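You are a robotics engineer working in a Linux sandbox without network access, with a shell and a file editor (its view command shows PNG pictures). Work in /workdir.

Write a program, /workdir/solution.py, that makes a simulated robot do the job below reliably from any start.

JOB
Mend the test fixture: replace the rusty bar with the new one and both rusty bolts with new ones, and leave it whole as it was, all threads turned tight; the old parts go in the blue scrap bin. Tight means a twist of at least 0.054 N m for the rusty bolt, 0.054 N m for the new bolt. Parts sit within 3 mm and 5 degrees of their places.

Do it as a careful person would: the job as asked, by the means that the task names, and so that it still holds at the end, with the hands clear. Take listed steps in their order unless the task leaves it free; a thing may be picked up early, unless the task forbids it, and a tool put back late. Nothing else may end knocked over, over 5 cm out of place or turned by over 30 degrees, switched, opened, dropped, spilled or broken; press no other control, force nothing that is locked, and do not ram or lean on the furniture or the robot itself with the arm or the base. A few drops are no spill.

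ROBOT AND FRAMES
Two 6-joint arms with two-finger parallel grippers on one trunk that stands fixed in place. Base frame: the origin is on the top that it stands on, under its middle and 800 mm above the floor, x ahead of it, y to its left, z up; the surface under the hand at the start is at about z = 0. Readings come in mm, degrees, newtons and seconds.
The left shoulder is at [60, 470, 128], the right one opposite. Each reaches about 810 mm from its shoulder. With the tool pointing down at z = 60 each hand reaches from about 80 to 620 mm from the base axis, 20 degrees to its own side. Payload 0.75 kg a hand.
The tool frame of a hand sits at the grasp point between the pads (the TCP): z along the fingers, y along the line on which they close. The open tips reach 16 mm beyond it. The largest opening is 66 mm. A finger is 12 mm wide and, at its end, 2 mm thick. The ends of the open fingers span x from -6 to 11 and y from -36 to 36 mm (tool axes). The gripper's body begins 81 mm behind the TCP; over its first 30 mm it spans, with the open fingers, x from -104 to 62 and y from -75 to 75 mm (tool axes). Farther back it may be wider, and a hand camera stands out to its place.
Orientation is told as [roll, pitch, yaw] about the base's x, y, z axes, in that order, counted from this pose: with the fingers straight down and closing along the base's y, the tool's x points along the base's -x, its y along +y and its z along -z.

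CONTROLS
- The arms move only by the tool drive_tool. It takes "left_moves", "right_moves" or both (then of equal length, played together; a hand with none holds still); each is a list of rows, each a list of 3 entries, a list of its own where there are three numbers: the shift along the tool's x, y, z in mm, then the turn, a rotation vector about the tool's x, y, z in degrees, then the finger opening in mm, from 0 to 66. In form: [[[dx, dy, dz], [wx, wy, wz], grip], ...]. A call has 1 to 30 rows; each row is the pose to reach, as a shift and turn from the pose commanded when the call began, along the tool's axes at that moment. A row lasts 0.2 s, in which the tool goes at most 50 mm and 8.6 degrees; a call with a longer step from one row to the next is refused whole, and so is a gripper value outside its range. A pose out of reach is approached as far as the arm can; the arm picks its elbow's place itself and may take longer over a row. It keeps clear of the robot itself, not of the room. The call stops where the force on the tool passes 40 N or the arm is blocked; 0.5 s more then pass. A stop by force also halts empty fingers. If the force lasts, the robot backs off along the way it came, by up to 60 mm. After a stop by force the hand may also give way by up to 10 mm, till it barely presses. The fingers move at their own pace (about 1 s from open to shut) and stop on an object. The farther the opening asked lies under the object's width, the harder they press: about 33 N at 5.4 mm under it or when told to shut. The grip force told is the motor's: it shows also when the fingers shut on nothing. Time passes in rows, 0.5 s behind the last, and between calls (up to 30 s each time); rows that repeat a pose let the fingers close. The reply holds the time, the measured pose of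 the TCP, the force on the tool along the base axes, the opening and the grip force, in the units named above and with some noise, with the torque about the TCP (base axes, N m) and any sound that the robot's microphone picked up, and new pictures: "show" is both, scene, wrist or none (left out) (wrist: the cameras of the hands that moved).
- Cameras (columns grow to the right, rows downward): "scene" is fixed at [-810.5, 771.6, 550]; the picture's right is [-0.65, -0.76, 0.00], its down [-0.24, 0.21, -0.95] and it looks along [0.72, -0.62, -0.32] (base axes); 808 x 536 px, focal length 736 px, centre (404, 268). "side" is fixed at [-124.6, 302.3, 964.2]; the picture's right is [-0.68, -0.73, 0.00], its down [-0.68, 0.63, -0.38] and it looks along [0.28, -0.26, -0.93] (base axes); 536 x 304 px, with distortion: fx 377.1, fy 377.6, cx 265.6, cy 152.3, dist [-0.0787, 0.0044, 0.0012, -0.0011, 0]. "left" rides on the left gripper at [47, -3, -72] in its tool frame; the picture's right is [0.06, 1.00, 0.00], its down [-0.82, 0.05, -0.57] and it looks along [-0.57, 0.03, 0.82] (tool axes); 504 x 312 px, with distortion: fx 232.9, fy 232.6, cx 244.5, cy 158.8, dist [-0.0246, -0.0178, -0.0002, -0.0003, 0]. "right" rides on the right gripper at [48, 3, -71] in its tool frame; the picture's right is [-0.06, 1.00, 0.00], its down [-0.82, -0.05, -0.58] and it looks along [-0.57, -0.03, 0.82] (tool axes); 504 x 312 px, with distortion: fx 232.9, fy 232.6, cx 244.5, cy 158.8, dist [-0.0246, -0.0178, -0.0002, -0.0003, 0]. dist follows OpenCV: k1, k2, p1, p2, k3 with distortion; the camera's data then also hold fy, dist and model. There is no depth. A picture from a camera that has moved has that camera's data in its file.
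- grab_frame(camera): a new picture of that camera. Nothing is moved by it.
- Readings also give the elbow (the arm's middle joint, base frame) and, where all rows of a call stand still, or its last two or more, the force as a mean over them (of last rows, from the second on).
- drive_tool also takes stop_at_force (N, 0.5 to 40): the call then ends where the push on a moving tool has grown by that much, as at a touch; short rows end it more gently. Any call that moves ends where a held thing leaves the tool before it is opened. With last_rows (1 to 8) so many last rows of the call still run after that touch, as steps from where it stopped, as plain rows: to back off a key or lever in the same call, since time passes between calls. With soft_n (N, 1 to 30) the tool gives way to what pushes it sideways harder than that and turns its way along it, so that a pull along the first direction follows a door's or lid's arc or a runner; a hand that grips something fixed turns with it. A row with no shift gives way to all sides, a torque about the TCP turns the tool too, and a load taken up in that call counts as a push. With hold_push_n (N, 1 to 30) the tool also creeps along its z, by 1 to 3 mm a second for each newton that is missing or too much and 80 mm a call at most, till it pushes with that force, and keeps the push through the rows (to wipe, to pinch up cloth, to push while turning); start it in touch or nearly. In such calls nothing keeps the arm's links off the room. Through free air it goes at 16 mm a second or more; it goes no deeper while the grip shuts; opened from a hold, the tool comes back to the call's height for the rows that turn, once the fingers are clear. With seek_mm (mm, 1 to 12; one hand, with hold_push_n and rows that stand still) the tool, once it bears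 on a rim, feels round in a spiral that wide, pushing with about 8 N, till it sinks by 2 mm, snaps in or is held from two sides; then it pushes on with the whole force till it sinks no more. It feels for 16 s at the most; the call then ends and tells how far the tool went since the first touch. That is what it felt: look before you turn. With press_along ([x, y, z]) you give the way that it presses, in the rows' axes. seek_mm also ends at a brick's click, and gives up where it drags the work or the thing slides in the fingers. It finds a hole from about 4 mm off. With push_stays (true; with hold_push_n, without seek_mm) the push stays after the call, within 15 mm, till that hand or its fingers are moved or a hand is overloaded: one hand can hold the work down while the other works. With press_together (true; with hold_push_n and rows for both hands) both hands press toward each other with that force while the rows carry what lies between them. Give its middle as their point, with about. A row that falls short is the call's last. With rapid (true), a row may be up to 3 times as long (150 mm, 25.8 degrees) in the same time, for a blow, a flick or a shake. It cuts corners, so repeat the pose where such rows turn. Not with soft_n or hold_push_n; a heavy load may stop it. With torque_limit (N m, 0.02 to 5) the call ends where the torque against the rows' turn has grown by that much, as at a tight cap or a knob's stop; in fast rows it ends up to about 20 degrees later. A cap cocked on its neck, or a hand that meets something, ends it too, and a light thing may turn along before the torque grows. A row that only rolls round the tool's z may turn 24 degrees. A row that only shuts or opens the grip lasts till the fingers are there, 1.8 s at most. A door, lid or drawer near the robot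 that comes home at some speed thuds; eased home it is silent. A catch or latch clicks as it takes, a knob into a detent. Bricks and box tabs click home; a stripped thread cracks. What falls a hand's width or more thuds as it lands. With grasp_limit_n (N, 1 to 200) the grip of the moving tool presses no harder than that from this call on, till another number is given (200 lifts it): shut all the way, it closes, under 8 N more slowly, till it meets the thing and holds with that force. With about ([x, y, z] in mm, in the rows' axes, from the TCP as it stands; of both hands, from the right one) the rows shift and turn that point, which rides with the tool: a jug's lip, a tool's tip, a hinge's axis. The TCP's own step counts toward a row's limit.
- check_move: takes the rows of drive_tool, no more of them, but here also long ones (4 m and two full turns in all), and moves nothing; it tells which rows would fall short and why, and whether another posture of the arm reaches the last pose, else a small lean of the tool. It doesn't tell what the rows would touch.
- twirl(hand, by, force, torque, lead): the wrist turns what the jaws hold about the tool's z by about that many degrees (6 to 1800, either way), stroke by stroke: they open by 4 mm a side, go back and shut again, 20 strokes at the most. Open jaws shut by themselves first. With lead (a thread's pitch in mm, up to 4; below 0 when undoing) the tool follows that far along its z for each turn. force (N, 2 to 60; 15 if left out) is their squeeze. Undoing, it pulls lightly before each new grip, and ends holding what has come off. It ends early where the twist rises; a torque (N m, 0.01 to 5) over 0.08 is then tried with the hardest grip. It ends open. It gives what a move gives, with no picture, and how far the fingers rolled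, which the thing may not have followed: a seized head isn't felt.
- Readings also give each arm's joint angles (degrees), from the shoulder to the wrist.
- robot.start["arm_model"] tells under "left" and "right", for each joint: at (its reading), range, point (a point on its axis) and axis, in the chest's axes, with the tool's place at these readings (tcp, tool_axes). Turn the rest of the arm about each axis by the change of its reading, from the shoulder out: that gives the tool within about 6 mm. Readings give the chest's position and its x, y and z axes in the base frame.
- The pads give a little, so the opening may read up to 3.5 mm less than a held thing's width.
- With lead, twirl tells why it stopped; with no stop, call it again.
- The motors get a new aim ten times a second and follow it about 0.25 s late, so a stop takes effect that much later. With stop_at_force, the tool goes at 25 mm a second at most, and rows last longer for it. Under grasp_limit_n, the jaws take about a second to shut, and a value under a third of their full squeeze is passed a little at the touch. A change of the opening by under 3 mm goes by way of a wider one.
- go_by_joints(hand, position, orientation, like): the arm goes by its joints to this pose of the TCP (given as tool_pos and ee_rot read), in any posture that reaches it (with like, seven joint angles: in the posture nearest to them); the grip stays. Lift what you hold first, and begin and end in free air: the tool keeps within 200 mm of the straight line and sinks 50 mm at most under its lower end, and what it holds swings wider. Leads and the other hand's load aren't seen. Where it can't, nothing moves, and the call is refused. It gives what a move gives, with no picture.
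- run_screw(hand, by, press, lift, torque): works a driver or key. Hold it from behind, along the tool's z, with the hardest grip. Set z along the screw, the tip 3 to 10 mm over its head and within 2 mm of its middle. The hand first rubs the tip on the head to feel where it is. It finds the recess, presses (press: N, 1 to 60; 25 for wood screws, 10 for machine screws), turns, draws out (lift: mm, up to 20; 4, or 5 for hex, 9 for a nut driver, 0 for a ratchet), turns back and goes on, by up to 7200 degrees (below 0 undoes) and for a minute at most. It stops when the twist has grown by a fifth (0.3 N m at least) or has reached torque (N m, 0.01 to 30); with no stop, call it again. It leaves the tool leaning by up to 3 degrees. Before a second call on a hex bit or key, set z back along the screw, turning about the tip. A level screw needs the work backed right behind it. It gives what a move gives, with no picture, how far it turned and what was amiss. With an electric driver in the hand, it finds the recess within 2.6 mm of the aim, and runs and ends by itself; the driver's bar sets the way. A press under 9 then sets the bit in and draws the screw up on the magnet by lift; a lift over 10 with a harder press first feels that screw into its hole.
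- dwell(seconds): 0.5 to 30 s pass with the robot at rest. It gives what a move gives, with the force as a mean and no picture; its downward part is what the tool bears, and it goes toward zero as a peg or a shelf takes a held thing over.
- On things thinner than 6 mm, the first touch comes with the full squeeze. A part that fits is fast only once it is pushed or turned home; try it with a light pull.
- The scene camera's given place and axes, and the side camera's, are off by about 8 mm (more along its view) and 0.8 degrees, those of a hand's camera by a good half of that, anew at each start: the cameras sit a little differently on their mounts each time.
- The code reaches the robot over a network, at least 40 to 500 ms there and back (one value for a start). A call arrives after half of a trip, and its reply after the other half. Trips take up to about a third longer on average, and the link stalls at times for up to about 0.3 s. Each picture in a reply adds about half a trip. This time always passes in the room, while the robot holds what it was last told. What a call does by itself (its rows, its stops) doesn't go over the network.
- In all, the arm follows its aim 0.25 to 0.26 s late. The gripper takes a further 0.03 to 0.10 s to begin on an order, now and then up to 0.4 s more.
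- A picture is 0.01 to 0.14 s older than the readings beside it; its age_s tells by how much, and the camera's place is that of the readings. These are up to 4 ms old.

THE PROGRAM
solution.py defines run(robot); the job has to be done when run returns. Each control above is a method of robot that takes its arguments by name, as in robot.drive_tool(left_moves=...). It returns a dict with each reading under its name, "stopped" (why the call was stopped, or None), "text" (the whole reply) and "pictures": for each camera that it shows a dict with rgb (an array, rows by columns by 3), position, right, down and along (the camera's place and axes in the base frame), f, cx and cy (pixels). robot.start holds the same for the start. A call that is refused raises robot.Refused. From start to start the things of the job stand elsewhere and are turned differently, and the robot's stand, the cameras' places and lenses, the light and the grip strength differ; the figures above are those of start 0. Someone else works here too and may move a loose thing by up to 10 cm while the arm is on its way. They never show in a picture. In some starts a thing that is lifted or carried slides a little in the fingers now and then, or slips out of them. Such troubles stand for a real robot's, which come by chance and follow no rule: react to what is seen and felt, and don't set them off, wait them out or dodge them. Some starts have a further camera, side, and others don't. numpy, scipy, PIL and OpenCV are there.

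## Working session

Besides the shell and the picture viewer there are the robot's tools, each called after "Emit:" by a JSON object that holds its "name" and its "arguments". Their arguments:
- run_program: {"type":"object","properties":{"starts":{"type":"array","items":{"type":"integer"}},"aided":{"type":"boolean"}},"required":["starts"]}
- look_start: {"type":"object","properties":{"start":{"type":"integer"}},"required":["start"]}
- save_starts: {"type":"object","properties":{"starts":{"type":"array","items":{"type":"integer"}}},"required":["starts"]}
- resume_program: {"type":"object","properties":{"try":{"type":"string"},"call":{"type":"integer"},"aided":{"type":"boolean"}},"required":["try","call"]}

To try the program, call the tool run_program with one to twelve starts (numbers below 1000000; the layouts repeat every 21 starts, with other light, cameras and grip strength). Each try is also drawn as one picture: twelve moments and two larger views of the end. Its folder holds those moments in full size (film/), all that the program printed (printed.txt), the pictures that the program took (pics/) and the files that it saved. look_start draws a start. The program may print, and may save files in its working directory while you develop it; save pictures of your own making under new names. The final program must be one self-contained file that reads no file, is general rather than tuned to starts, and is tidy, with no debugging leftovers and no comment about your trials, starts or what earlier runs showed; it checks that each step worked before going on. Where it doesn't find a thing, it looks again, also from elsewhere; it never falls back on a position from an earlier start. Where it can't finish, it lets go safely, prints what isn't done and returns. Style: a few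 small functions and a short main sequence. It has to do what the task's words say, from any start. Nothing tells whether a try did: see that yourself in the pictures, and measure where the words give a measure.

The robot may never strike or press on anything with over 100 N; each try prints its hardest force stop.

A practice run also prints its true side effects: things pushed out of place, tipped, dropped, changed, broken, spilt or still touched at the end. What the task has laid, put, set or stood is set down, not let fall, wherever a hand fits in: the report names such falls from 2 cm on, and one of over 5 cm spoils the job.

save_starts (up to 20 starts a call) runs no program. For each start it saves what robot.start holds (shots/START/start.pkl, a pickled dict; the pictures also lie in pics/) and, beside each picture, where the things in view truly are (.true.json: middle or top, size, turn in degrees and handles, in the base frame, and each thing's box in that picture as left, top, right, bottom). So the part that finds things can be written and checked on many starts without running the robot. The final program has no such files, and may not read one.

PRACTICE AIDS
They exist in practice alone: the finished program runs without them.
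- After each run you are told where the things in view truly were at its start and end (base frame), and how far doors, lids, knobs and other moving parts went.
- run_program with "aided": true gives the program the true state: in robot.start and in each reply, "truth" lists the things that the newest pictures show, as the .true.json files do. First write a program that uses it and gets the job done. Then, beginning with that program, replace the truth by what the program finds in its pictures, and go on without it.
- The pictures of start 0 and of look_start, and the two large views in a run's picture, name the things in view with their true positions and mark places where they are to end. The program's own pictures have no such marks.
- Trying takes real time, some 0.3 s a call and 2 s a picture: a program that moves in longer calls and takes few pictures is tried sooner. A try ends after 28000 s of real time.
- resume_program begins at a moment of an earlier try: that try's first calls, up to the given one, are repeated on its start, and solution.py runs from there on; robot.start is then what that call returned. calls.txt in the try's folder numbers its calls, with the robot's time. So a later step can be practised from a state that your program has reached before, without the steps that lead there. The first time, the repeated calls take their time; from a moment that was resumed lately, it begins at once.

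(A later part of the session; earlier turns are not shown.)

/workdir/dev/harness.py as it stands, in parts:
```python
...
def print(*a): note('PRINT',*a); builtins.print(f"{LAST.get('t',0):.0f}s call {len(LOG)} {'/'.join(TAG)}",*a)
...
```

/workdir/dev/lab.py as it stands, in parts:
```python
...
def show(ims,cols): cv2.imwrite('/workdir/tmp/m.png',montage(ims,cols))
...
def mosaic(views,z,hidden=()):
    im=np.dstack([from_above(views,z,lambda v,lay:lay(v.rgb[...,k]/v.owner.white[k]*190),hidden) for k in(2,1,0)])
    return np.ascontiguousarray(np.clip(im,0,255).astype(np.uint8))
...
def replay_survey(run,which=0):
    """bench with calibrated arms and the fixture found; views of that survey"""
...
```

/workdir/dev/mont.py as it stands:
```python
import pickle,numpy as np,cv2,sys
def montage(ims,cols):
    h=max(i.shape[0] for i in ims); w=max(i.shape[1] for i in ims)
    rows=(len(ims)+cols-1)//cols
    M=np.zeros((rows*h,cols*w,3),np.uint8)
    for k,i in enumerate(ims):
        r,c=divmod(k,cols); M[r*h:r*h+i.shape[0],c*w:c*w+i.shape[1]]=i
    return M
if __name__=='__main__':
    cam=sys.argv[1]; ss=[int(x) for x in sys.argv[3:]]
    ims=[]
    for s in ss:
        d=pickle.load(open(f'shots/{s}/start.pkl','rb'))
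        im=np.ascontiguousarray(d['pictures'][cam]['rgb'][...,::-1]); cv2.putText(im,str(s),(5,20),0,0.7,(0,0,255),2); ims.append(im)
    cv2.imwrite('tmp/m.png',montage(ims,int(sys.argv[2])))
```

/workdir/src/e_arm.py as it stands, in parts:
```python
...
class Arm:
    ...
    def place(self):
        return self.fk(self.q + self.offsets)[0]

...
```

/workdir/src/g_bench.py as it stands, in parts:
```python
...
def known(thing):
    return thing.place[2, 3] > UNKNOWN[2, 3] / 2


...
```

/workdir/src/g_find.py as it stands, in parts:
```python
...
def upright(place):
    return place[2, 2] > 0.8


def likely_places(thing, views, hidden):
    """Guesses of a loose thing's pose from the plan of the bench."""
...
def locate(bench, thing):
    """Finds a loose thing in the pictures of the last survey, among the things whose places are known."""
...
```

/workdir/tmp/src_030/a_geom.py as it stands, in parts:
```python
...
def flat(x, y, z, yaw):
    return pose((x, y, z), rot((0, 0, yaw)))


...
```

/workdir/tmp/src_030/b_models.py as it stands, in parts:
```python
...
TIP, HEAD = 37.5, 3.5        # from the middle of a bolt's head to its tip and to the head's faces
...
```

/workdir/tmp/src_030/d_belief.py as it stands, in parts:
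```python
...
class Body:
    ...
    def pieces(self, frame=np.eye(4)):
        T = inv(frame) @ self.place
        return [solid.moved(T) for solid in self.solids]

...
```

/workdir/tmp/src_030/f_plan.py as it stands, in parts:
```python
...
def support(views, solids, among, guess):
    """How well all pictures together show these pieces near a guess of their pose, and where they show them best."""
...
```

```bash
cd /workdir; cat src/h_job*
```

```text
# ---------------------------------------------------------------- picking and placing

class Grasp:
    """The tool's pose in a thing's frame, the width between the fingers there, and a cost.

    One that isn't firm only serves to move the thing to where a firm one can be had."""

    def __init__(self, point, R, width, cost, firm=True):
        self.pose, self.width, self.cost, self.firm = pose(point, R) @ pose(-PAD), width, cost, firm


def bar_grasps(bar):
    """By a boss; or by its middle: from the top, the fingertips keeping clear of the seat's lips, or from a side."""
    by_boss = [Grasp((0, y, 9.5), facing(yaw, pitch), 16, 30 + abs(pitch), False)
               for y in HOLES for yaw in (0, 180) for pitch in (0, 25, 55, -35)]
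    rusty, leans = "rusty" in bar.name, ((25, 0), (12, 10), (0, 10), (45, 40), (-20, 40))
    from_top = [Grasp(UP * ((-1 if rusty else 0.5) + abs(pitch) / 25), facing(yaw, pitch), 26, cost)
                for yaw in (-90, 90) for pitch, cost in leans]
    from_side = [Grasp((side, 0, -6), rot((0, 90 * side, 0)) @ facing(yaw, pitch), 14, cost, rusty)
                 for side in (1, -1) for yaw in (-90, 90) for pitch, cost in leans]
    return by_boss if bar.hemmed else by_boss + from_top + from_side


def bolt_grasps(bolt):
    """Across the flats of its head where it stands; where it lies, level across its head or its shank."""
    if upright(bolt.place):
        return [Grasp((0, 0, 0), facing(yaw, pitch), 17, cost)
                for yaw in range(0, 360, 60) for pitch, cost in ((25, 0), (0, 80), (45, 60))]
    up = bolt.place[2, :3]
    by_head, by_shank = ([Grasp(point, facing(heading(-way * up), way * pitch), width, cost, False)
                          for way in (1, -1) for pitch in (50, 84)]
                         for point, width, cost in ((1.5 * up, 17, 0), (3 * up - 22 * UP, 10, 120)))
    return by_shank if bolt.hemmed else by_head + by_shank


def best_place(bench, arm, thing, grasp, places):
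    """The cost of the place for a held thing that suits the arm best, and which of these places that is."""
    costs = [bench.strain(arm, place @ grasp, thing.width + 8, thing) for place in places]
    return min(costs), np.argmin(costs)


def free_places(bench, thing):
    """Two lists of poses for a thing, upright and lying, on its side of the bench where the last survey showed no edges."""
    side = np.sign(thing.place[1, 3])
    clutter = cv2.blur(from_above(bench.views, 0, oriented_edges).max(0), (50, 50))
    clutter += sum(norm(CELLS - other.place[:2, 3], axis=-1) < 55 for other in bench.things if other is not thing)
    near = (abs(CELLS - (130, 230 * side)) < (65, 120)).all(-1) - norm(CELLS - (170, 180 * side), axis=-1) / 4000
    if "bolt" in thing.name:
        height, lying = TIP, [flat(0, -15 * side, 0, 90 * side) @ LYING]
    else:
        height, lying = BAR_HALF, [flat(0, 0, BAR_HALF, 90 * side) @ rolled(-90) @ flat(0, 0, 0, yaw) for yaw in (0, 180)]
    standing = [flat(0, 0, height, yaw) for yaw in range(0, 360, 45)]
    return [[T @ rest for T in peaks([near - clutter], (0,), 2, 60) for rest in rests] for rests in (standing, lying)]


def aims(bench, thing, places):
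    """The places asked for, then those for a stopover. On the fixture one hand can leave the rusty bar for the other."""
    yield places
    if thing is bench.old_bar:
        yield [raised(seat, 4) for seat in seats(bench)]
    yield from free_places(bench, thing)


def plan_grasp(bench, thing, places, arms):
    """The arm and the grasp that suit best both for picking a thing up and for where it is to go, and those places.

    They are free places on the bench if no firm grasp suits the ones asked for."""
    options = [(grasp.cost + bench.strain(arm, thing.place @ grasp.pose, grasp.width + 16, thing), arm, grasp)
               for grasp in (bar_grasps if "bar" in thing.name else bolt_grasps)(thing) for arm in arms]
    for aim in aims(bench, thing, places):
        least, best = MOST_STRAIN, None
        for cost, arm, grasp in sorted(options, key=first):
            if cost < least and (grasp.firm or aim is not places):
                thing.width = grasp.width
                cost += best_place(bench, arm, thing, grasp.pose, aim)[0]
                if cost < least:
                    least, best = cost, (arm, grasp, aim)
        if best:
            arm, grasp, aim = best
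            thing.width = grasp.width
            return arm, grasp.pose, aim
    bench.lose(thing, f"there is no room to take hold of the {thing.name}")


def observe(bench, thing, view):
    """Measures a thing that is about to be picked up. The glint along a lying bolt is wiped out, as it looks like an edge."""
    reach, least = (9, 0.35) if "bolt" in thing.name else (13.5, 0.45)
    if "bolt" in thing.name and not upright(thing.place):
        view.rgb = cv2.morphologyEx(view.rgb, cv2.MORPH_OPEN, cv2.getStructuringElement(cv2.MORPH_ELLIPSE, (5, 5)))
    if thing.carrier is bench.fixture:
        measure_fixture(bench, view, bench.bars)
    elif not bench.measure(thing, view, freedom(thing), around(reach), least):
        bench.lose(thing, f"the {thing.name} is not where it was seen")


def holds(arm, thing):
    return -4 < arm.opening - thing.width < 3.5


def take(bench, arm, thing, held, height):
    """Shuts the fingers on a thing that lies between them as held says, and lifts it."""
    arm.set_grip(0)
    if not holds(arm, thing):
        bench.lose(thing, f"the fingers have not closed on the {thing.name}")
    thing.landing = thing.pose, thing.carrier
    bench.belief.reset(thing, held, arm, [1.5, 0.3, 1.5, 1, 3, 1.5])
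    check(arm.go(raised(arm.place, height), speed=50, learn=False))


def measure_held(bench, thing, view):
    """Finds how a thing lies in the fingers; it may have slid."""
    for spread, shifts, least in ((0.4, grid(x=steps(2, 1), z=steps(2, 1)), 0.55),
                                  (5, grid(x=steps(9, 1.5), z=steps(9, 1.5), pitch=steps(18, 6)), 0.4)):
        fit = bench.fit(bench.belief.loosen(thing, np.multiply([1, 0.05, 1, 0.2, 2, 0.2], spread)), view, shifts)
        if holds(thing.carrier, thing) and fit.share > least and fit.surprise < 5:
            return fit.adopt()
    raise Miss(f"the {thing.name} is not seen in the fingers")


def pick(bench, thing, places, arms):
    """Picks a thing up, if it can with a grasp that suits one of these places."""
    arm, grasp, aim = plan_grasp(bench, thing, places, arms)
    if thing.carrier is bench.fixture:
        inspect(bench, arm, bench.bars)
    else:
        R = (thing.place @ grasp)[:3, :3]
        turns = [R] + [facing(heading(-R[:, 0]) + turn) for turn in (0, -45, 45, -90, 90)]
        observe(bench, thing, bench.view(arm, thing.place[:3, 3], turns, 170, raised(thing.place @ grasp, 70)))
        arm, grasp, aim = plan_grasp(bench, thing, places, [arm])
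    arm.grip = 50
    bench.travel(arm, raised(thing.place @ grasp, 28))
    observe(bench, thing, arm.look())
    arm.set_grip(thing.width + 16)
    stop = arm.settle(thing.place @ grasp, 1.3, 40, most=5)
    if stop:
        thing.hemmed = not thing.hemmed
        raise Miss(stop)
    thing.stopover = None if aim is places else aim
    slid = gap(inv(arm.place) @ thing.place, inv(grasp)) * (1, 0, 1, 0, 0, 0)
    take(bench, arm, thing, nudge(inv(grasp), slid), 35)


def fetch(bench, thing, places, arms):
    """Gets a thing in hand for one of these places, if need be after moving it to where it is easier to take."""
    for _ in range(4):
        if thing.carrier not in bench.arms:
            pick(bench, thing, places, arms)
        if not thing.stopover:
            return thing.carrier
        measure_held(bench, thing, thing.carrier.look())
        set_down(bench, thing, thing.stopover, None)
    raise Miss(f"no grasp of the {thing.name} suits its place")


def leave(bench, thing, T, carrier):
    thing.hemmed, thing.stopover = False, None
    bench.belief.reset(thing, T, carrier)


def let_go(bench, thing, by):
    """Opens the fingers by so much and draws the hand back, leaving the thing where it lands."""
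    arm = thing.carrier
    if not holds(arm, thing):
        raise Miss(f"the {thing.name} has left the fingers")
    arm.set_grip(thing.width + by)
    leave(bench, thing, *thing.landing)
    arm.go(arm.place @ pose(-30 * UP), speed=80, learn=False)


def set_down(bench, thing, places, carrier):
    """Lowers a held thing onto the best of these places and lets it go."""
    arm = thing.carrier
    place = places[best_place(bench, arm, thing, inv(thing.pose), places)[1]]
    tool = place @ inv(thing.pose)
    bench.travel(arm, raised(tool, 125))
    thing.landing = inv(carrier.place) @ place if carrier else place, carrier
    check(arm.go(raised(tool, 12), speed=80, learn=False))
    arm.go(tool, speed=30, learn=False)
    let_go(bench, thing, 6)
    arm.go(raised(arm.place, 90))


def bin_places(bench, thing):
    """Places on the floor of the bin: the bolts stand at its low front, the bar lies along its middle."""
    if "bar" in thing.name:
        return [bench.bin.place @ flat(0, 8, 3 + BAR_HALF, yaw) @ rolled(roll) for yaw in (0, 180) for roll in (0, 90, -90)]
    x = -25 if thing is bench.old_bolts[0] else 25
    return [bench.bin.place @ flat(x, -38, 3 + TIP, yaw) for yaw in range(0, 360, 30)]


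def view_bin(bench, arm):
    """Measures the bin. Gives the picture."""
    turns = [facing(yaw) for yaw in (90, 45, 0, -45, -90)]
    view = bench.view(arm, apply(bench.bin.place, (0, 0, 40)), turns, 260)
    if not bench.measure(bench.bin, view, 3 * LEVEL, around(9, steps(4, 4))):
        bench.lose(bench.bin, "the bin is not where it was")
    return view


def rust_in_bin(bench, view):
    return (view.tint("rust") * view.mask(bench.bin.pieces()) * view.clear).sum() > 40


def scrap(bench, thing):
    """Takes a rusty part off the fixture, or from where it has fallen, and sets it down in the bin."""
    if thing.carrier is bench.fixture and "bolt" in thing.name:
        unscrew(bench, thing)
    if thing.carrier is not bench.bin:
        arm = fetch(bench, thing, bin_places(bench, thing), bench.arms)
        measure_held(bench, thing, view_bin(bench, arm))
        set_down(bench, thing, bin_places(bench, thing), bench.bin)
    if not (rust_in_bin(bench, bench.busy.look()) or rust_in_bin(bench, view_bin(bench, bench.busy))):
        bench.lose(thing, f"the {thing.name} is not seen in the bin")


def seats(bench):
    return [bench.fixture.place @ SEAT @ flat(0, 0, 0, yaw) for yaw in (0, 180)]


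def lay_bar(bench, bar):
    """Sets one corner of the held bar down between the seat's lips, slides it up to them and lays the bar flat.

    The slide is told to go on beyond the lips, farthest in the way in which the arm gives most."""
    arm = bar.carrier
    way, ahead = best_place(bench, arm, bar, inv(bar.pose), seats(bench))[1], np.array([1, arm.sign, 1])

    def tool(*shift, lean=1):
        corner = apply(bench.fixture.place @ SEAT, ahead * (13, 42, -BAR_HALF))
        tilt = pose(corner + ahead * shift, rot(np.array([-2.7 * arm.sign, 8, 0]) * lean)) @ pose(-corner)
        return tilt @ seats(bench)[way] @ inv(bar.pose)

    bench.travel(arm, tool(38, 20, 30))
    bar.landing = SEAT, bench.fixture
    view = arm.look()
    measure_held(bench, bar, view)
    measure_fixture(bench, view, [])
    check(arm.go(tool(-3, -3, 14), speed=60))
    check(arm.settle(tool(-3, -3, 6), (1, 1, 2), 40))
    check(arm.go(tool(-3, -3, -4), speed=20, learn=False))
    floor = gap(arm.place, tool(0, 0, 0))[2]
    check(arm.go(tool(-3, -3, floor + 0.5), learn=False))
    check(arm.go(tool(8, 3.5, floor + 0.3), speed=12, learn=False))
    check(arm.go(tool(4, 2.5, floor - 1.5, lean=0), speed=4, learn=False))
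    let_go(bench, bar, 14)


def foot_of(bench, bar):
    """Looks at the bar on the fixture from both ends. Gives the corners of its foot, counted from the seat's middle."""
    bench.belief.loosen(bar, [2, 2, 1.5, 2, 6, 2])
    for arm in sorted(bench.arms, key=lambda arm: arm is not bench.busy):
        if not bench.measure(bar, inspect(bench, arm, []), 0, grid(steps(4.5, 1.5), steps(4.5, 1.5), (0, 2), steps(10, 10))):
            bench.lose(bar, "the new bar is not seen on the fixture")
    return apply(inv(SEAT) @ bar.pose, grid((-13, 13), (-42, 42), (-BAR_HALF,))[:, :3]) + (0, 0, BAR_HALF)


def fit_bar(bench, bar):
    """Lays the new bar on its seat, and again until it is seen to lie flat between the lips."""
    arms = bench.arms
    for _ in range(5):
        arms = [fetch(bench, bar, seats(bench), arms)]
        lay_bar(bench, bar)
        foot = foot_of(bench, bar)
        if foot[:, 2].max() < 2.2 and abs(foot.mean(0)).max() < 2.5:
            return bench.belief.reset(bar, SEAT, bench.fixture, LEVEL)
    raise Miss("the new bar does not lie on its seat")
```

```bash
cd /workdir; cat src/i_bolts* src/j_main*; cat dev/mk.py dev/harness.py
```

```text
# ---------------------------------------------------------------- bolts

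TAPS = [(0, 0), (0, 0), (1.2, 0), (-1.2, 0), (0, 1.2), (0, -1.2), (2.2, 0), (-2.2, 0), (1.2, 1.2), (-1.2, -1.2)]


def tips_at(bench, y, z, yaw, centred=True):
    """The right tool's pose with its fingertips over the fixture's middle line: the pads' middle, or else its axis."""
    return pose(apply(bench.fixture.place, (0, y, z)), facing(yaw)) @ pose((-PAD[0] * centred, 0, -bench.finger))


def over_head(bench, bolt, yaw, height=0, centred=True):
    """The tool's pose for turning a bolt, with the fingertips just clear of the bar's boss."""
    return tips_at(bench, bolt.pose[1, 3], HOME - 2 + height, yaw, centred)


def gauge(bench, arm, bolt):
    """Looks at a bolt, then touches the bar and the bolt's head. Gives how far it stands above home, and the picture."""
    arm.grip = 40
    bench.travel(arm, over_head(bench, bolt, 90, 28, False))
    view = arm.look()
    measure_fixture(bench, view, bench.bars)
    arm.grip = 0
    check(arm.go(tips_at(bench, 0, LOOSE + 14, 90)))
    early = 7 - arm.touch(tips_at(bench, 0, BAR_TOP + 7, 90))
    if abs(early) > 6:
        raise Miss("the bar is not felt where it should be")
    bench.finger += early
    check(arm.go(tips_at(bench, 0, LOOSE + 14, 90), learn=False))
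    check(arm.go(tips_at(bench, bolt.pose[1, 3], LOOSE + 14, 90)))
    rise = LOOSE + 5 - HOME - arm.touch(tips_at(bench, bolt.pose[1, 3], LOOSE + HEAD + 5, 90))
    check(arm.go(tips_at(bench, bolt.pose[1, 3], LOOSE + 14, 90), learn=False))
    arm.set_grip(30)
    if rise < -4:
        bench.lose(bolt, f"the {bolt.name} is not in its hole")
    return rise, view


def grip_head(arm, force):
    if not 15.2 < arm.set_grip(0, force) < 20:
        raise Miss("the fingers have not closed on the bolt's head")


def feel_head(bench, arm, bolt):
    """Fingers shut on a head have it midway between them; this corrects the fixture's place."""
    across = arm.place[:3, 1] * (1, 1, 0)
    off = gap(arm.place @ pose((0, 0, bench.finger - 2)), over_head(bench, bolt, 0, centred=False))[:3] @ across
    bench.fixture.correct(np.r_[across * off, 0, 0, 0])


def stroke(bench, arm, bolt, sense):
    """Turns a bolt half a turn, in (sense 1) or out (-1). True if it stopped the hand."""
    start, arm.grip = 30 + 90 * sense, 30
    check(arm.roll(wrap(heading(-arm.place[:3, 0]) - 30) + 30 - start))
    target = pose(over_head(bench, bolt, start, centred=False)[:3, 3], arm.place[:3, :3])
    if norm(gap(target, arm.place)[:3] / (1.5, 1.5, 1.2)) > 1:
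        check(arm.settle(target, (1.5, 1.5, 1.2)))
    grip_head(arm, 15)
    stop = arm.roll(180 * sense, torque_limit=0.1 if sense > 0 else 0.4)
    if "torque" not in stop and "held thing" not in stop:
        check(stop)
    return "torque" in stop


def wrench(bench, arm, bolt, near, turn, torque):
    """Turns a bolt slowly by its flats, from about this yaw of the hand on. True if that torque soon stopped it."""
    start = near + wrap(heading(bolt.place[:3, 0]) - near, 60)
    check(arm.settle(over_head(bench, bolt, start)))
    grip_head(arm, 20)
    feel_head(bench, arm, bolt)
    stop = arm.go(over_head(bench, bolt, start + turn), speed=2, learn=False, torque_limit=torque)
    if not stop:
        feel_head(bench, arm, bolt)
    elif "torque" not in stop:
        check(stop)
    arm.set_grip(30)
    return abs(wrap(heading(-arm.place[:3, 0]) - start)) < 20


def comes_out(bench, arm, bolt):
    """Pulls lightly at a bolt while undoing it a little more. True if it follows."""
    arm.set_grip(30)
    check(arm.settle(over_head(bench, bolt, 60, 2), 1.3))
    grip_head(arm, 12)
    target = over_head(bench, bolt, 90, 10)
    if arm.go(target, speed=10, learn=False) or gap(target, arm.place)[2] > 3.5 or not holds(arm, bolt):
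        arm.set_grip(30)
        check(arm.go(over_head(bench, bolt, 90)))
        return False
    return True


def unscrew(bench, bolt):
    arm = bench.right
    inspect(bench, arm, bench.bars)
    for _ in range(3):
        rise = gauge(bench, arm, bolt)[0]
        wrench(bench, arm, bolt, 30, 90, 0.6)
        for _ in range(max(0, round((LOOSE - HOME - rise) / (PITCH / 2))) + 1):
            stroke(bench, arm, bolt, -1)
        if comes_out(bench, arm, bolt):
            return take(bench, arm, bolt, pose(PAD + 2 * UP, facing(0).T), 50)
    raise Miss("the rusty bolt does not come out")


def over_hole(bench, hole):
    """The poses of a bolt that stands with its tip at the top of one of the new bar's holes."""
    top = apply(bench.new_bar.place, (0, hole, BAR_HALF))
    return [pose(top + UP * TIP, rot((0, 0, yaw))) for yaw in range(0, 360, 30)]


def sight_hole(bench, bolt):
    """Measures a held bolt, the fixture and the bar in one picture."""
    view = bolt.carrier.look()
    measure_held(bench, bolt, view)
    measure_fixture(bench, view, bench.bars)
    bench.measure(bench.new_bar, view, 0.3 * LEVEL, around(1.5))


def sinks(arm, target, slack):
    """Lowers the hand slowly. True if it gets down to within so much of this pose."""
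    check(arm.go(target, speed=18, learn=False))
    return gap(arm.place, target)[2] < slack


def find_hole(bench, bolt, tool):
    """Taps a held bolt down on a hole, looking anew each time, till its tip goes in. Gives the tap that did it."""
    arm = bolt.carrier
    for tap in TAPS:
        check(arm.go(tool(7), speed=60))
        sight_hole(bench, bolt)
        aside = pose(rot((0, 0, heading(-arm.place[:3, 0]))) @ (*tap, 0))
        check(arm.settle(aside @ tool(3), (0.7, 0.7, 2)))
        if sinks(arm, aside @ tool(-5), 2.5) and sinks(arm, aside @ tool(-13), 4):
            return aside
        check(arm.go(raised(arm.place, 6), learn=False))
        bench.belief.loosen(bolt, [0, 0, 0, 0.5, 2.5, 0.5])
    raise Miss("the new bolt does not go into its hole")


def insert(bench, bolt, hole):
    """Picks a new bolt up and sticks it through the bar, down to the mouth of the thread."""
    if bolt.carrier is bench.fixture:
        return
    arm = fetch(bench, bolt, over_hole(bench, hole), bench.arms)
    measure_held(bench, bolt, arm.look())
    way = best_place(bench, arm, bolt, inv(bolt.pose), over_hole(bench, hole))[1]

    def tool(height):
        return raised(over_hole(bench, hole)[way], height) @ inv(bolt.pose)

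    bench.travel(arm, tool(16))
    bolt.landing = flat(0, hole, LOOSE, 0), bench.fixture
    sight_hole(bench, bolt)
    aside = find_hole(bench, bolt, tool)
    bench.belief.reset(bench.new_bar, SEAT, bench.fixture, 0.7 * LEVEL)
    if not sinks(arm, aside @ tool(-24), 6):
        raise Miss("the new bolt sticks in the bar")
    let_go(bench, bolt, 12)


def screw(bench, bolt, hole):
    """Turns a new bolt in till it is felt to be down on the bar and twice withstands well over the twist asked for."""
    insert(bench, bolt, hole)
    arm = bench.right
    inspect(bench, arm, bench.bars)
    for _ in range(6):
        rise, view = gauge(bench, arm, bolt)
        bench.belief.reset(bolt, flat(0, hole, HOME + rise, 0), bench.fixture, [0.5, 0.5, 2, 0.3, 0.3, 20])
        seen = bench.fit(bolt, view, grid(z=steps(4.5, 0.75), yaw=steps(30, 7.5)), only=HEAD_TOP).pose
        bench.belief.reset(bolt, flat(0, hole, HOME + rise, heading(seen[:3, 0])), bench.fixture)
        if all(wrench(bench, arm, bolt, 105, -80, 0.13) for _ in range(2)) and rise < 1:
            return
        any(stroke(bench, arm, bolt, 1) for _ in range(13))
        arm.set_grip(30)
        check(arm.go(raised(arm.place, 20), learn=False))
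    raise Miss("the new bolt does not get tight")
# ---------------------------------------------------------------- the job

def note_drop(bench, thing):
    """Guesses where a thing that has left the fingers has gone: a bolt back into its hole, scrap into the bin."""
    T, carrier = thing.landing
    if "bar" in thing.name or carrier is not bench.fixture or norm(gap(carrier.place @ T, thing.place)[:2]) > 25:
        in_bin = "rusty" in thing.name and (abs((inv(bench.bin.place) @ thing.place)[:2, 3]) < 45).all()
        T, carrier = UNKNOWN, bench.bin if in_bin else None
    leave(bench, thing, T, carrier)


def withdraw(bench):
    """After a miss: notes what the hands have lost, opens those that are empty and draws them up."""
    for arm in bench.arms:
        for thing in bench.load(arm):
            if not holds(arm, thing):
                note_drop(bench, thing)
        if not bench.load(arm) and arm.opening > 2:
            arm.set_grip(min(arm.opening + 6, 66))
        if arm.place[2, 3] < CARRY_HEIGHT:
            arm.go(raised(arm.place, CARRY_HEIGHT - arm.place[2, 3]), speed=80)


def empty_hands(bench):
    """Sets down what a hand still holds, on a free part of the bench."""
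    for thing in bench.load(bench.left) + bench.load(bench.right):
        set_down(bench, thing, sum(free_places(bench, thing), []), None)


def persist(bench, step, *args):
    """Does a step, and after each miss takes it up again, if need be with a new look over the bench. True if it worked."""
    for attempt in range(8):
        try:
            if attempt:
                withdraw(bench)
            if attempt > 2 and not bench.missing:
                empty_hands(bench)
            if step is not survey and (attempt > 1 or bench.missing):
                survey(bench)
            step(bench, *args)
            return True
        except (Miss, bench.left.robot.Refused) as miss:
            print(f"Trouble: {miss}.")
            bench.shunned.append((bench.busy, bench.busy and bench.busy.place))
    return False


def clear_hands(bench):
    withdraw(bench)
    empty_hands(bench)
    for arm in sorted(bench.arms, key=lambda arm: arm is not bench.busy):
        bench.park(arm)


def run(robot):
    bench = Bench(robot)
    new_bolts = list(enumerate(zip(bench.new_bolts, HOLES), 1))
    job = [("finding the parts", survey)]
    job += [(f"scrapping rusty bolt {k}", scrap, bolt) for k, bolt in enumerate(bench.old_bolts, 1)]
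    job += [("scrapping the rusty bar", scrap, bench.old_bar), ("fitting the new bar", fit_bar, bench.new_bar)]
    job += [(f"putting in new bolt {k}", insert, *pair) for k, pair in new_bolts]
    job += [(f"tightening new bolt {k}", screw, *pair) for k, pair in new_bolts]
    while job and persist(bench, *job[0][1:]):
        job.pop(0)
    try:
        clear_hands(bench)
    except (Miss, robot.Refused) as miss:
        print(f"The hands could not be cleared: {miss}.")
    print("Not done: " + ", ".join(name for name, *_ in job) + "." if job else "The fixture is mended.")
import sys,glob
files=sorted(glob.glob('/workdir/src/*.py'))+([] if sys.argv[1:]==['final'] else ['/workdir/dev/harness.py']+sys.argv[1:])
s='\n\n'.join(open(f).read() for f in files)
if sys.argv[1:]!=['final']: s=s.replace('surprise=norm(z))','surprise=norm(z), camera=camera(z))')
open('/workdir/solution.py','w').write(s)
import pickle,traceback,io,builtins,time
np.set_printoptions(suppress=True,linewidth=170,precision=2)
OUT=io.StringIO(); LOG=[]; TAG=[]; FITS=[]; LAST={}; OLD=[]; REPLAY=None
def note(*a): builtins.print(f"{LAST.get('t',0):6.1f} {len(LOG):4d}",*a,file=OUT); open('out.txt','w').write(OUT.getvalue())
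def print(*a): note('PRINT',*a); builtins.print(f"{LAST.get('t',0):.0f}s call {len(LOG)} {'/'.join(TAG)}",*a)
class Spy:
    def __init__(s,robot):
        s.r=robot; s.start=robot.start; s.Refused=robot.Refused
        if REPLAY:
            s.start,L=pickle.load(open(f'/workdir/runs/{REPLAY[0]}/log.pkl','rb')); OLD.extend(L[:REPLAY[1]])
        LAST.update(s.start)
    def __getattr__(s,name):
        def f(**k):
            if len(LOG)<len(OLD):
                n,_,k0,o=OLD[len(LOG)]; assert n==name,(n,name,len(LOG))
            else: o=getattr(s.r,name)(**k)
            LOG.append((name,'/'.join(TAG),k,o)); LAST.update(o)
            odd=[l[:150] for l in o['text'].split('\n') if any(w in l for w in('sound','hear','crack','stopped','short','thud'))]
            if odd: note('  !',TAG[-1:] ,odd)
            return o
        return f
def things(name,o=None): return [(t['centre'],t.get('yaw'),t.get('tilt')) for t in (o or LAST).get('truth',[]) if t['name'].endswith(name) and 'centre' in t]
def traced(f,loud=True):
    @functools.wraps(f)
    def g(*a,**k):
        TAG.append(f.__name__)
        if loud: note('>',f.__name__,*[getattr(x,'name',getattr(x,'side',x)) for x in a[1:] if isinstance(x,(Body,Arm,int,float,str))])
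        try: r=f(*a,**k)
        finally: TAG.pop()
        if loud and isinstance(r,(bool,np.bool_,str)): note('<',f.__name__,r)
        return r
    return g
def where(thing,o=None):
    tr=sorted(things(thing.name,o),key=lambda t:norm(np.subtract(t[0],thing.place[:3,3])))
    s=f'at {thing.place[:3,3].round(1)} {heading(thing.place[:3,0]):.0f} {angle_between(thing.place[:3,2],UP):.1f}'
    if thing.carrier: s+=f' rel {thing.pose[:3,3].round(1)} {rotvec(thing.pose).round(1) if isinstance(thing.carrier,Body) else round(heading(-thing.pose[[2,0],2]),1)}'
    return s+''.join(f' T{t}' for t in tr[:1])
_fit=Belief.fit
def fit(self,thing,view,solids,among,shifts):
    r=_fit(self,thing,view,solids,among,shifts); A=view.owner; adopt=r.adopt
    rec=dict(name=thing.name,pic=getattr(view,'index',None),tag='/'.join(TAG),share=r.share,n=r.length,surprise=r.surprise,solids=[(s.points,s.kind) for s in solids],among=[(s.points,s.kind) for s in among],before=thing.camera(view),after=r.camera,clear=np.packbits(view.clear),white=A.white,side=A.side,adopted=False); FITS.append(rec); k=len(FITS)-1
    def ad():
        b=thing.camera(view); adopt(); rec['adopted']=True
        if 'find_fixture' not in TAG: note(f'    fit{k} {thing.name} {r.share:.2f}/{r.length}/{r.surprise:.1f} d',gap(inv(thing.camera(view)),inv(b))[:3].round(1),where(thing,view.reply))
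    if (r.share<=.5 or r.surprise>=5) and 'find_fixture' not in TAG: note(f'    poor{k} {thing.name} {r.share:.2f}/{r.length}/{r.surprise:.1f}')
    r.adopt=ad; return r
Belief.fit=fit
_look=Arm.look
def look(self,*a):
    v=_look(self,*a); v.q=self.q; v.index=len(LOG)-1; v.reply=LOG[-1][3]; return v
Arm.look=look
def say(A,tag='',target=None):
    note('   ',tag,A.place[:3,3].round(1) if target is None else gap(A.place,target).round(1),'F',A.force.round(1),'Tz',A.torque[2],'op',A.opening)
_go=Arm.go
def go(self,target,*a,**k):
    r=_go(self,target,*a,**k); e=gap(self.place,target)
    if (not k.get('learn',True) or norm(e[:3])>4) and 'gauge' not in TAG: say(self,'go',target)
    return r
Arm.go=go
_settle=Arm.settle
def settle(self,target,*a,**k):
    n=len(LOG); r=_settle(self,target,*a,**k); note('    settle',len(LOG)-n,gap(self.place,target).round(1)); return r
Arm.settle=settle
_loc=locate
def locate(bench,thing):
    _loc(bench,thing); note('    located',thing.name,where(thing,{'truth':[t for v in bench.views for t in v.reply.get('truth',[])]}))
_feel=feel_head
def feel_head(bench,arm,bolt):
    p=bench.fixture.place[:3,3].copy(); _feel(bench,arm,bolt); note('    feel',(bench.fixture.place[:3,3]-p)[:2].round(1),arm.opening)
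_foot=foot_of
def foot_of(bench,bar):
    f=_foot(bench,bar); note('    foot',f.mean(0).round(1),f[:,2].round(1),things('new bar'),things('test fixture')); return f
_ff=find_fixture
def find_fixture(bench,views):
    k=len(FITS); _ff(bench,views); note('    fixture',*[f"{f['share']:.2f}{'*'*f['adopted']}" for f in FITS[k:]],where(bench.fixture),views[0].owner.offsets.round(1))
_pg=plan_grasp
def plan_grasp(bench,thing,places,arms):
    arm,g,aim=_pg(bench,thing,places,arms); T=thing.place@g; note('    plan',arm.side,round(heading(-T[:3,0])),round(angle_between(-T[:3,2],UP)),'' if aim is places else f'RELAY {aim[0][:3,3]}'); return arm,g,aim
_g=gauge
def gauge(bench,arm,bolt):
    TAG.append('gauge'); n=len(LOG)
    try: r=_g(bench,arm,bolt)
    finally: TAG.pop()
    tr=sorted(things(bolt.name),key=lambda t:norm(np.subtract(t[0],bolt.place[:3,3])))
    note(f'    gauge {len(LOG)-n} rise {r[0]:.1f} finger {bench.finger:.1f} Fmax {max(l[3].get("right_contact_force",[0,0,0])[2] for l in LOG[n:])} T{tr[:1]}'); return r
_st=stroke
def stroke(bench,arm,bolt,sense):
    n=len(LOG); r=_st(bench,arm,bolt,sense); ops=[l[3][arm.side+'_opening'] for l in LOG[n:]]
    note('    stroke',len(LOG)-n,gap(arm.place,over_head(bench,bolt,0,0,False))[:3].round(1),ops[-2:],arm.force.round(0),arm.torque[2]); return r
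for _n in 'survey pick scrap unscrew screw fit_bar lay_bar insert find_hole wrench inspect comes_out set_down withdraw take'.split(): globals()[_n]=traced(globals()[_n])
for _n in 'stroke find_fixture view_bin'.split(): globals()[_n]=traced(globals()[_n],False)
main=run
def run(robot):
    t0=time.process_time()
    spy=Spy(robot)
    try: main(spy)
    except Exception: traceback.print_exc(file=OUT); builtins.print('CRASH',traceback.format_exc()[-400:])
    finally: note('cpu',round(time.process_time()-t0)); pickle.dump((spy.start,LOG),open('log.pkl','wb')); pickle.dump(FITS,open('fits.pkl','wb'))
```

```bash
cd /workdir; cp -r src tmp/src_033; grep -n "PRINT\|located\|> survey\|poor" runs/033_start124/out.txt | head -60; cat dev/lab.py; cat dev/t51.py
```

```text
1:   0.0    0 > survey
4:  42.2   22     located scrap bin at [  39.5 -262.     0. ] -107 0.0
5:  42.2   22     located new bar at [131.  261.5  13. ] 12 0.0
6:  42.2   22     located new bolt at [171.5  68.   37.5] 38 0.0
7:  42.2   22     located new bolt at [153.5 194.   16.5] -100 84.0
102: 442.6  199 PRINT Trouble: stopped in row 10 (right hand): the held thing left the tool; the commanded pose is now the measured one.
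104: 443.6  200 > survey
108: 483.6  222     located rusty bar at [ 293. -304.   29.] -43 13.0
119: 526.2  236     poor59 rusty bar 0.43/119/4.6
120: 526.2  236     poor60 rusty bar 0.56/116/5.2
121: 526.2  236 PRINT Trouble: the rusty bar is not seen in the fingers.
123: 527.9  237 > survey
127: 571.5  261     poor73 rusty bar 0.43/119/1.6
128: 571.5  261     poor74 rusty bar 0.44/96/2.1
184: 714.0  333     poor92 new bolt 0.28/48/1.4
185: 714.0  333 PRINT Trouble: the new bolt is not where it was seen.
187: 718.6  336 > survey
190: 757.4  357     located new bolt at [150.5 197.    8.5] -3 84.0
194: 787.2  361     poor115 new bolt 0.39/61/1.3
197: 791.2  363     poor116 new bolt 0.33/60/3.9
198: 791.2  363 PRINT Trouble: the new bolt is not where it was seen.
200: 796.7  366 > survey
203: 839.3  388     located new bolt at [110.   42.5  37.5] 0 0.0
315:1290.9  602 PRINT The fixture is mended.
import sys,pickle,json,glob,time,os
sys.path.insert(0,'/workdir/dev')
from mont import montage
for _f in sorted(glob.glob('/workdir/src/*.py')): exec(compile(open(_f).read(),_f,'exec'))
np.set_printoptions(suppress=True,linewidth=170,precision=2)
_g,_N,_V=pickle.load(open('/workdir/tmp/finger.pkl','rb'))
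def tool(x,y,z,yaw,pitch=0): return pose((x,y,z),rot((0,0,yaw))@rot((0,pitch,0))@DOWN_POSE)
def shot(n): return pickle.load(open(f'/workdir/shots/{n}/start.pkl','rb'))
class Fake:
    def __init__(s,start): s.start=start; s.pic=None
    def grab_frame(s,camera): return {'pictures':{camera:s.pic}}
def arms(n):
    B=Belief(); rb=Fake(shot(n)); A={h:Arm(rb,h,B) for h in('left','right')}
    for h in A: A[h].mount=nudge(_N[h],_V[(n,h)])
    return B,A
def views(run,A):
    st,L=pickle.load(open(f'/workdir/runs/{run}/log.pkl','rb')); last=st; out=[]
    for name,tag,k,o in L:
        if 'right_tool_pos' in o: last=o
        for h in A:
            if h in (o.get('pictures') or {}):
                A[h].read(last); A[h].robot.pic=o['pictures'][h]; v=A[h].look(); v.tag=tag; v.side=h; v.truth=o.get('truth'); v.q=A[h].q; v.opening=A[h].opening; out.append(v)
    return out
def tpose(v): return v.owner.fk(v.q+v.owner.offsets)[0]
def draw(view,o=None,Z=2,box=None,text=''):
    x0,y0,x1,y1=box or (0,0,view.rgb.shape[1],view.rgb.shape[0])
    im=cv2.resize(np.ascontiguousarray(view.rgb[y0:y1,x0:x1,::-1]).astype(np.uint8),None,fx=Z,fy=Z,interpolation=cv2.INTER_CUBIC)
    for oo in ([] if o is None else o if isinstance(o,list) else [o]):
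      for u,w,sh,seen in zip(oo.u,oo.weight,((oo.edge-oo.u)*oo.normal).sum(1),oo.seen):
        if seen: cv2.circle(im,tuple(int(a) for a in np.clip((u-[x0,y0]+.5)*Z,-1e4,1e4)),1 if Z>2 else 0,(0,255,0) if w>.25 and abs(sh)<.9 else (255,0,255) if w>.25 else (255,200,0),-1)
    cv2.putText(im,text,(3,14),0,.5,(0,0,255),1)
    return im
def outline(thing,v,among=()): return Outline(thing.solids,v,inv(thing.pose)@v.camera,among=among).snap(2)
def coarse(thing,v,R=9,among=()):
    cam=lambda x,C=v.camera:inv(nudge(thing.pose,x))@C
    o=Outline(thing.solids,v,cam(np.zeros(6)),among=among)
    xs=[np.r_[a,b,0,0,0,c] for a in np.arange(-R,R+.1,1.5) for b in np.arange(-R,R+.1,1.5) for c in ((-3,0,3) if R>9 else (0,))]
    return xs[o.match(np.stack([v.pixels(o.X,cam(x)) for x in xs],1)).argmax()]
def show(ims,cols): cv2.imwrite('/workdir/tmp/m.png',montage(ims,cols))
def truth(s,name):
    out={}
    for f in glob.glob(f'/workdir/shots/{s%21}/pics/*.true.json')+glob.glob(f'/workdir/shots/{s%21+21}/pics/*.true.json'):
        for t in json.load(open(f))['things']:
            if t['name']==name and 'centre' in t: out[tuple(np.round(np.array(t['centre'])/8))]=t
    L=[]
    for t in out.values():
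        if all(norm(np.subtract(t['centre'],u['centre']))>8 for u in L): L.append(t)
    return L
def plot(series,title='',size=(760,230),ylim=None):
    W,H=size; im=np.full((H,W,3),255,np.uint8); X=np.concatenate([np.asarray(s[0],float) for s in series]); Y=np.concatenate([np.asarray(s[1],float) for s in series])
    x0,x1=X.min(),X.max()+1e-9; y0,y1=ylim or (Y.min(),Y.max()+1e-9)
    px=lambda x:int(40+(x-x0)/(x1-x0)*(W-50)); py=lambda y:int(H-18-(np.clip(y,y0,y1)-y0)/(y1-y0)*(H-28))
    def ticks(a,b):
        s=10**np.floor(np.log10((b-a)/4)); s*=[1,2,5,10][np.searchsorted([1.5,3.5,7.5],(b-a)/4/s)]; return np.arange(np.ceil(a/s)*s,b,s)
    for y in ticks(y0,y1): cv2.line(im,(40,py(y)),(W,py(y)),(215,)*3); cv2.putText(im,f'{y:.3g}' if abs(y)>1e-9 else '0',(0,py(y)+4),0,.35,(0,0,0))
    for x in ticks(x0,x1): cv2.line(im,(px(x),0),(px(x),H-18),(215,)*3); cv2.putText(im,f'{x:.3g}' if abs(x)>1e-9 else '0',(px(x)-8,H-4),0,.35,(0,0,0))
    for x,y,c,r in series:
        for a,b in zip(x,y): cv2.circle(im,(px(a),py(b)),r,c,-1)
    cv2.putText(im,title,(45,12),0,.45,(0,0,0)); return im
RUNS=lambda pat='01[45]':sorted((os.path.basename(d) for d in glob.glob(f'/workdir/runs/{pat}_start*')),key=lambda r:int(r.split('start')[1]))
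def logof(run): return pickle.load(open(f'/workdir/runs/{run}/log.pkl','rb'))
def alltruth(run):
    st,L=logof(run); T={}
    for o in [st]+[l[3] for l in L]:
        for t in o.get('truth',[]):
            if 'centre' in t and all(norm(np.subtract(t['centre'],u['centre']))>5 for u in T.get(t['name'],[])): T.setdefault(t['name'],[]).append(t)
    return T
NOMINAL,MOUNTV=_N,_V
def load_views(run,B=None,tags=None):
    """bench-less replay: calibrated arms and all views of a run"""
    st,L=logof(run); st={**st,'pictures':st.get('pictures')}; b=Bench(Fake(st)); V=[]; last=st; prev={}
    for i,(name,tag,k,o) in enumerate(L):
        if 'right_tool_pos' in o: last=o
        for A in(b.left,b.right):
            if A.side in (o.get('pictures') or {}):
                A.read(last); A.robot.pic=o['pictures'][A.side]; v=A.look(); v.tag=tag; v.q=A.q; v.opening=A.opening; v.index=i; v.truth=o.get('truth'); V.append(v)
    for A in(b.left,b.right):
        A.calibrate([v for v in V if v.owner is A and v.tag.split('/')[-1]=='survey'][:5])
    for v in V: v.hide(fingers(v.opening),v.owner.mount)
    return b,V
def mosaic(views,z,hidden=()):
    im=np.dstack([from_above(views,z,lambda v,lay:lay(v.rgb[...,k]/v.owner.white[k]*190),hidden) for k in(2,1,0)])
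    return np.ascontiguousarray(np.clip(im,0,255).astype(np.uint8))
def cell(p): return tuple(int(round(a)) for a in (np.array(p[:2])-CELLS[0,0])/CELL)

def replay_survey(run,which=0):
    """bench with calibrated arms and the fixture found; views of that survey"""
    st,L=logof(run); b=Bench(Fake(st)); last=st; V=[]; groups=[]; prev=None
    for i,(name,tag,k,o) in enumerate(L):
        if 'right_tool_pos' in o: last=o
        if tag!='survey' : prev=None; continue
        for A in b.arms:
            if A.side in (o.get('pictures') or {}):
                if prev is None: groups.append([])
                prev=1; A.read(last); A.robot.pic=o['pictures'][A.side]; v=A.look(); v.index=i; v.truth=o.get('truth'); groups[-1].append(v)
    f=f'/workdir/tmp/sv_{run}.pkl'
    if not os.path.exists(f):
        b.belief.loosen(b.fixture,[100,100,0,0,0,30])
        for A in b.arms:
            own=[v for v in groups[0] if v.owner is A][:5]; A.calibrate(own); find_fixture(b,own)
        pickle.dump(([(A.mount,A.white,A.offsets) for A in b.arms],b.fixture.pose,b.belief.cov[:-12,:-12]),open(f,'wb'))
        return replay_survey(run,which)
    S,b.fixture.pose,b.belief.cov=pickle.load(open(f,'rb'))
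    for A,x in zip(b.arms,S): A.mount,A.white,A.offsets=x
    for v in groups[which]: v.hide(fingers(66),v.owner.mount)
    return b,groups[which]
def start_truth(run):
    st,L=logof(run); T={}
    for o in [st]+[l[3] for l in L[:30] if l[1]=='survey']:
        for t in o.get('truth',[]):
            if 'centre' in t and all(norm(np.subtract(t['centre'],u['centre']))>5 for u in T.get(t['name'],[])): T.setdefault(t['name'],[]).append(t)
    return T
import re,glob,sys
for f in sorted(sum((glob.glob(f'/workdir/runs/{p}_start*/out.txt') for p in sys.argv[1:]),[])):
    s=open(f).read(); out=[]; n=0
    for l in s.split('\n'):
        if ' stroke ' in l: n+=1; continue
        t=None
        if '> screw' in l or '> unscrew' in l: t='|'
        elif ' gauge ' in l and 'rise' in l:
            m=re.search(r'rise (\S+) finger (\S+) Fmax (\S+) T(?:\[\(\[\S+ \S+ (\S+)\])?',l); t=f'r{m[1]}'+(f'(T{float(m[4])-63:.0f})' if m[4] else '')+f'f{m[2]}'
        elif "['wrench']" in l: t='STOP'+re.search(r'row (\d+)',l)[1]
        elif '< comes_out False' in l: t='stuck'
        elif 'PRINT' in l and 'mended' not in l: t='['+l.split('PRINT')[1].replace('Trouble: ','')[1:48]+']'
        if t:
            if n: out.append(f's{n}'); n=0
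            out.append(t)
    print(f.split('/')[-2],*out)
```

```bash
cd /workdir; cat dev/dry.py; ls runs/033_start124 runs/033_start124/pics | head -40; df -h . | tail -1; du -sh runs
```

```text
"""kinematic dry run of the job on true layouts; dry.py [layouts] ; env JIG=seed moves loose things"""
from lab import *
from multiprocessing import Pool
import traceback
STATE={}
def follow(self,path,learn=True,**o):
    b=STATE['b']
    for q in path:
        self.q=np.array(q); T=self.place; qq=q+self.offsets
        STATE['elbow']=min(STATE.get('elbow',(999,)),(round(qq[2]),STATE['tag'],self.side[0]))
        lim=(np.ptp(self.limits,axis=1)/2-abs(qq-self.limits.mean(1))); STATE['lim']=min(STATE.get('lim',(999,)),(round(lim.min()),int(lim.argmin()),STATE['tag'],self.side[0]))
    for q in list(path[::2])+[path[-1]]:
        T=self.fk(q+self.offsets)[0]; parts=hand(self.opening if b.load(self) else self.grip); wire=apply(T,np.concatenate([p.wire() for p in parts]))
        obs=[(t.name,p) for t in b.things if t.carrier not in b.arms and t is not STATE.get('but') for p in t.pieces() if p.kind not in('socket','insert')]+[(p.kind,p) for p in SURROUNDINGS]+STATE['board']
        for n,p in obs:
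            if norm(p.middle-T[:3,3])>330 and n not in('bench','far side'): continue
            d=max(p.depth(wire).max(),*(h.depth(apply(inv(T),p.points)).max() for h in parts))
            if d>-3 and not (n.endswith('bolt') and STATE['tag'] in('unscrew','screw')): k=(STATE['tag'],n); STATE['hits'][k]=max(STATE['hits'].get(k,-9),round(d,1))
    return ''
Arm.follow=follow
def set_grip(self,o,f=200):
    self.grip=o; self.opening=o if o else STATE["but"].width; return self.opening
Arm.set_grip=set_grip
Arm.touch=lambda self,T:(self.settle(T),self.go(raised(T,-5.5)),5.5)[-1]
def roll(self,a,**o): self.q=self.ik(self.place@flat(0,0,0,a),self.q+self.offsets)-self.offsets; return ''
Arm.roll=roll
_look=Arm.look
Bench.measure=lambda *a,**k:True
def measure_fixture(*a): pass
def measure_held(*a): pass
def rust_in_bin(*a): return True
def holds(*a): return True
import lab
for n in 'measure_fixture measure_held rust_in_bin holds'.split(): setattr(lab,n,globals()[n])
_pg=plan_grasp
def pg(bench,thing,places,arms):
    arm,g,aim=_pg(bench,thing,places,arms); direct=aim is places; places=aim; T=thing.place@g; c1=bench.strain(arm,T,thing.width+16,thing); c2,k=best_place(bench,arm,thing,g,places)
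    STATE['plans'][id(thing),direct,round(aim[0][2,3])]=f"{'' if direct else 'RELAY'+str(aim[0][:3,3].round())}{arm.side[0]}{heading(-T[:3,0]):.0f}/{angle_between(-g[:3,2],UP):.0f}>{heading(-(places[k]@g)[:3,0]):.0f}:{c1:.0f}+{c2:.0f}"; return arm,g,aim
lab.plan_grasp=pg
def layout(s):
    T={n:truth(s,n) for n in('test fixture','blue scrap bin','new bar','new bolt','spares board')}
    for r in glob.glob('/workdir/runs/01[4568]_start*'):
        if int(r.split('start')[1])%21==s%21 and (len(T['new bolt'])<2 or not T['new bar']): T=start_truth(os.path.basename(r))
    return T
def one(s):
    LT=pickle.load(open('/workdir/tmp/layouts.pkl','rb'))[s%21]
    b=Bench(Fake(shot(s%21))); STATE.clear(); STATE.update(b=b,hits={},plans={},tag='')
    rng=np.random.default_rng(s); jig=lambda:(np.r_[rng.uniform(-60,60,2)] if s>20 else np.zeros(2))
    t=LT['test fixture'][0]; b.fixture.pose=flat(*t['centre'][:2],0,0)
    t=LT['blue scrap bin'][0]; b.bin.pose=flat(*t['centre'][:2],0,t['yaw'])
    t=LT['new bar'][0]; b.new_bar.pose=flat(*(t['centre'][:2]+jig()),t['centre'][2],t['yaw']+90)
    for bolt,t in zip(b.new_bolts,LT['new bolt']):
        c=np.array(t['centre'])+np.r_[jig(),0]; bolt.pose=flat(*c[:2],c[2]+17.5,t['yaw']+90) if t['tilt']<45 else flat(126,328,0,-60)@LYING
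    STATE['board']=[('board',block(65,55,0,8,'').moved(flat(*t['centre'][:2],0,t['yaw']))) for t in LT.get('spares board',[])[:1]]
    for A in b.arms: A.opening=66
    Arm.look=_look; b.views=replay_survey({13:'018_start34'}.get(s%21,RUNS('01[456]')[(s%21-1)%17]))[1]; Arm.look=lambda self,*a:None
    txt=''
    job=[('scrap',scrap,x) for x in b.old_bolts+[b.old_bar]]+[('bar',fit_bar,b.new_bar)]+[('insert',insert,*p) for p in zip(b.new_bolts,HOLES)]+[('screw',lambda b,x:(inspect(b,b.right,[]),gauge(b,b.right,x),wrench(b,b.right,x,135,-80,1),wrench(b,b.right,x,75,-80,1)),x) for x in b.new_bolts]
    lab.unscrew=lambda b,x:(STATE.update(tag='unscrew'),inspect(b,b.right,[]),gauge(b,b.right,x),wrench(b,b.right,x,30,90,1),stroke(b,b.right,x,-1),comes_out(b,b.right,x),take(b,b.right,x,pose(PAD,facing(0).T),50),STATE.update(tag='scrap'))
    for tag,f,*a in job:
        STATE.update(tag=tag,but=a[0])
        try: f(b,*a)
        except Miss as m: txt+=f' MISS {tag} {m} @{[x.name for x in traceback.extract_tb(m.__traceback__)][1:]}'; break
    return f"{s} y{b.fixture.pose[1,3]:.0f} {' '.join(STATE['plans'].values())} elbow{STATE['elbow']} lim{STATE['lim']} {' '.join(f'{k[0]}/{k[1]}:{v}' for k,v in STATE['hits'].items() if v>(0.05 if k[1]!="bench" else -4))}{txt}".replace("'","")
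if __name__=='__main__':
    cv2.setNumThreads(1)
    if not os.path.exists('/workdir/tmp/layouts.pkl'):
        LS=[layout(s) for s in range(21)]; pickle.dump(LS,open('/workdir/tmp/layouts.pkl','wb'))
        for s,T in enumerate(LS): print(s,{k[-6:]:[tuple(int(x) for x in t['centre']) for t in v] for k,v in T.items() if k in('new bar','new bolt','spares board','test fixture')})
    with Pool(2) as p: print('\n'.join(p.map(one,eval(sys.argv[1]) if sys.argv[1:] else range(21),1)))
runs/033_start124:
calls.txt
film
film.png
fits.pkl
log.pkl
out.txt
pics
printed.txt
solution.py

runs/033_start124/pics:
000_left.json
000_left.png
000_right.json
000_right.png
000_scene.json
000_scene.png
000_side.json
000_side.png
004_left.json
004_left.png
006_left.json
006_left.png
008_left.json
008_left.png
011_left.json
011_left.png
013_left.json
013_left.png
017_right.json
017_right.png
020_right.json
020_right.png
022_right.json
022_right.png
024_right.json
024_right.png
027_right.json
027_right.png
/dev/vda        252G  6.6G   75G   9% /
4.9G	runs
```

```bash
cd /workdir/dev; cat > t80.py <<'E'
from lab import *
run=sys.argv[1]
b,V=replay_survey(run)
b.views=V
for t in (b.bin,b.new_bar): locate(b,t)
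thing=b.new_bolts[0]
locate(b,thing); print('first',thing.place[:3,3])
thing=b.new_bolts[1]
hidden=[p for o in b.things if known(o) for p in o.pieces()]
R=[]
for g in likely_places(thing,V,hidden):
    s,p=support(V,thing.solids,hidden,g); R.append((s,p))
for s,p in sorted(R,key=first)[::-1][:12]: print(round(s,2),p[:3,3].round(0),upright(p))
for yaw in (0,15,30,45): print('true',support(V,thing.solids,hidden,flat(107,41,TIP,yaw))[0])
ims=[mosaic(V,z,hidden)[150:480,60:300] for z in (0,37)]
show([cv2.resize(i,None,fx=2,fy=2,interpolation=cv2.INTER_CUBIC) for i in ims],2)
E
python t80.py 033_start124
```

```text
first [171.5  68.   37.5]
0.38 [154. 196.   8.] False
0.36 [154. 194.  16.] False
0.33 [154.  74.   8.] False
0.31 [284. 113.  46.] True
0.3 [269. 250.  46.] True
0.27 [334.  94.   8.] False
0.27 [272. 250.  38.] True
0.26 [293. 274.  46.] True
0.26 [286.  47.  38.] True
0.25 [288. 110.  38.] True
0.25 [330.  34.   8.] False
0.25 [282.  48.  46.] True
true 0.43294505822569174
true 0.41131037347416105
true 0.368455910979577
true 0.40269046935964153
```

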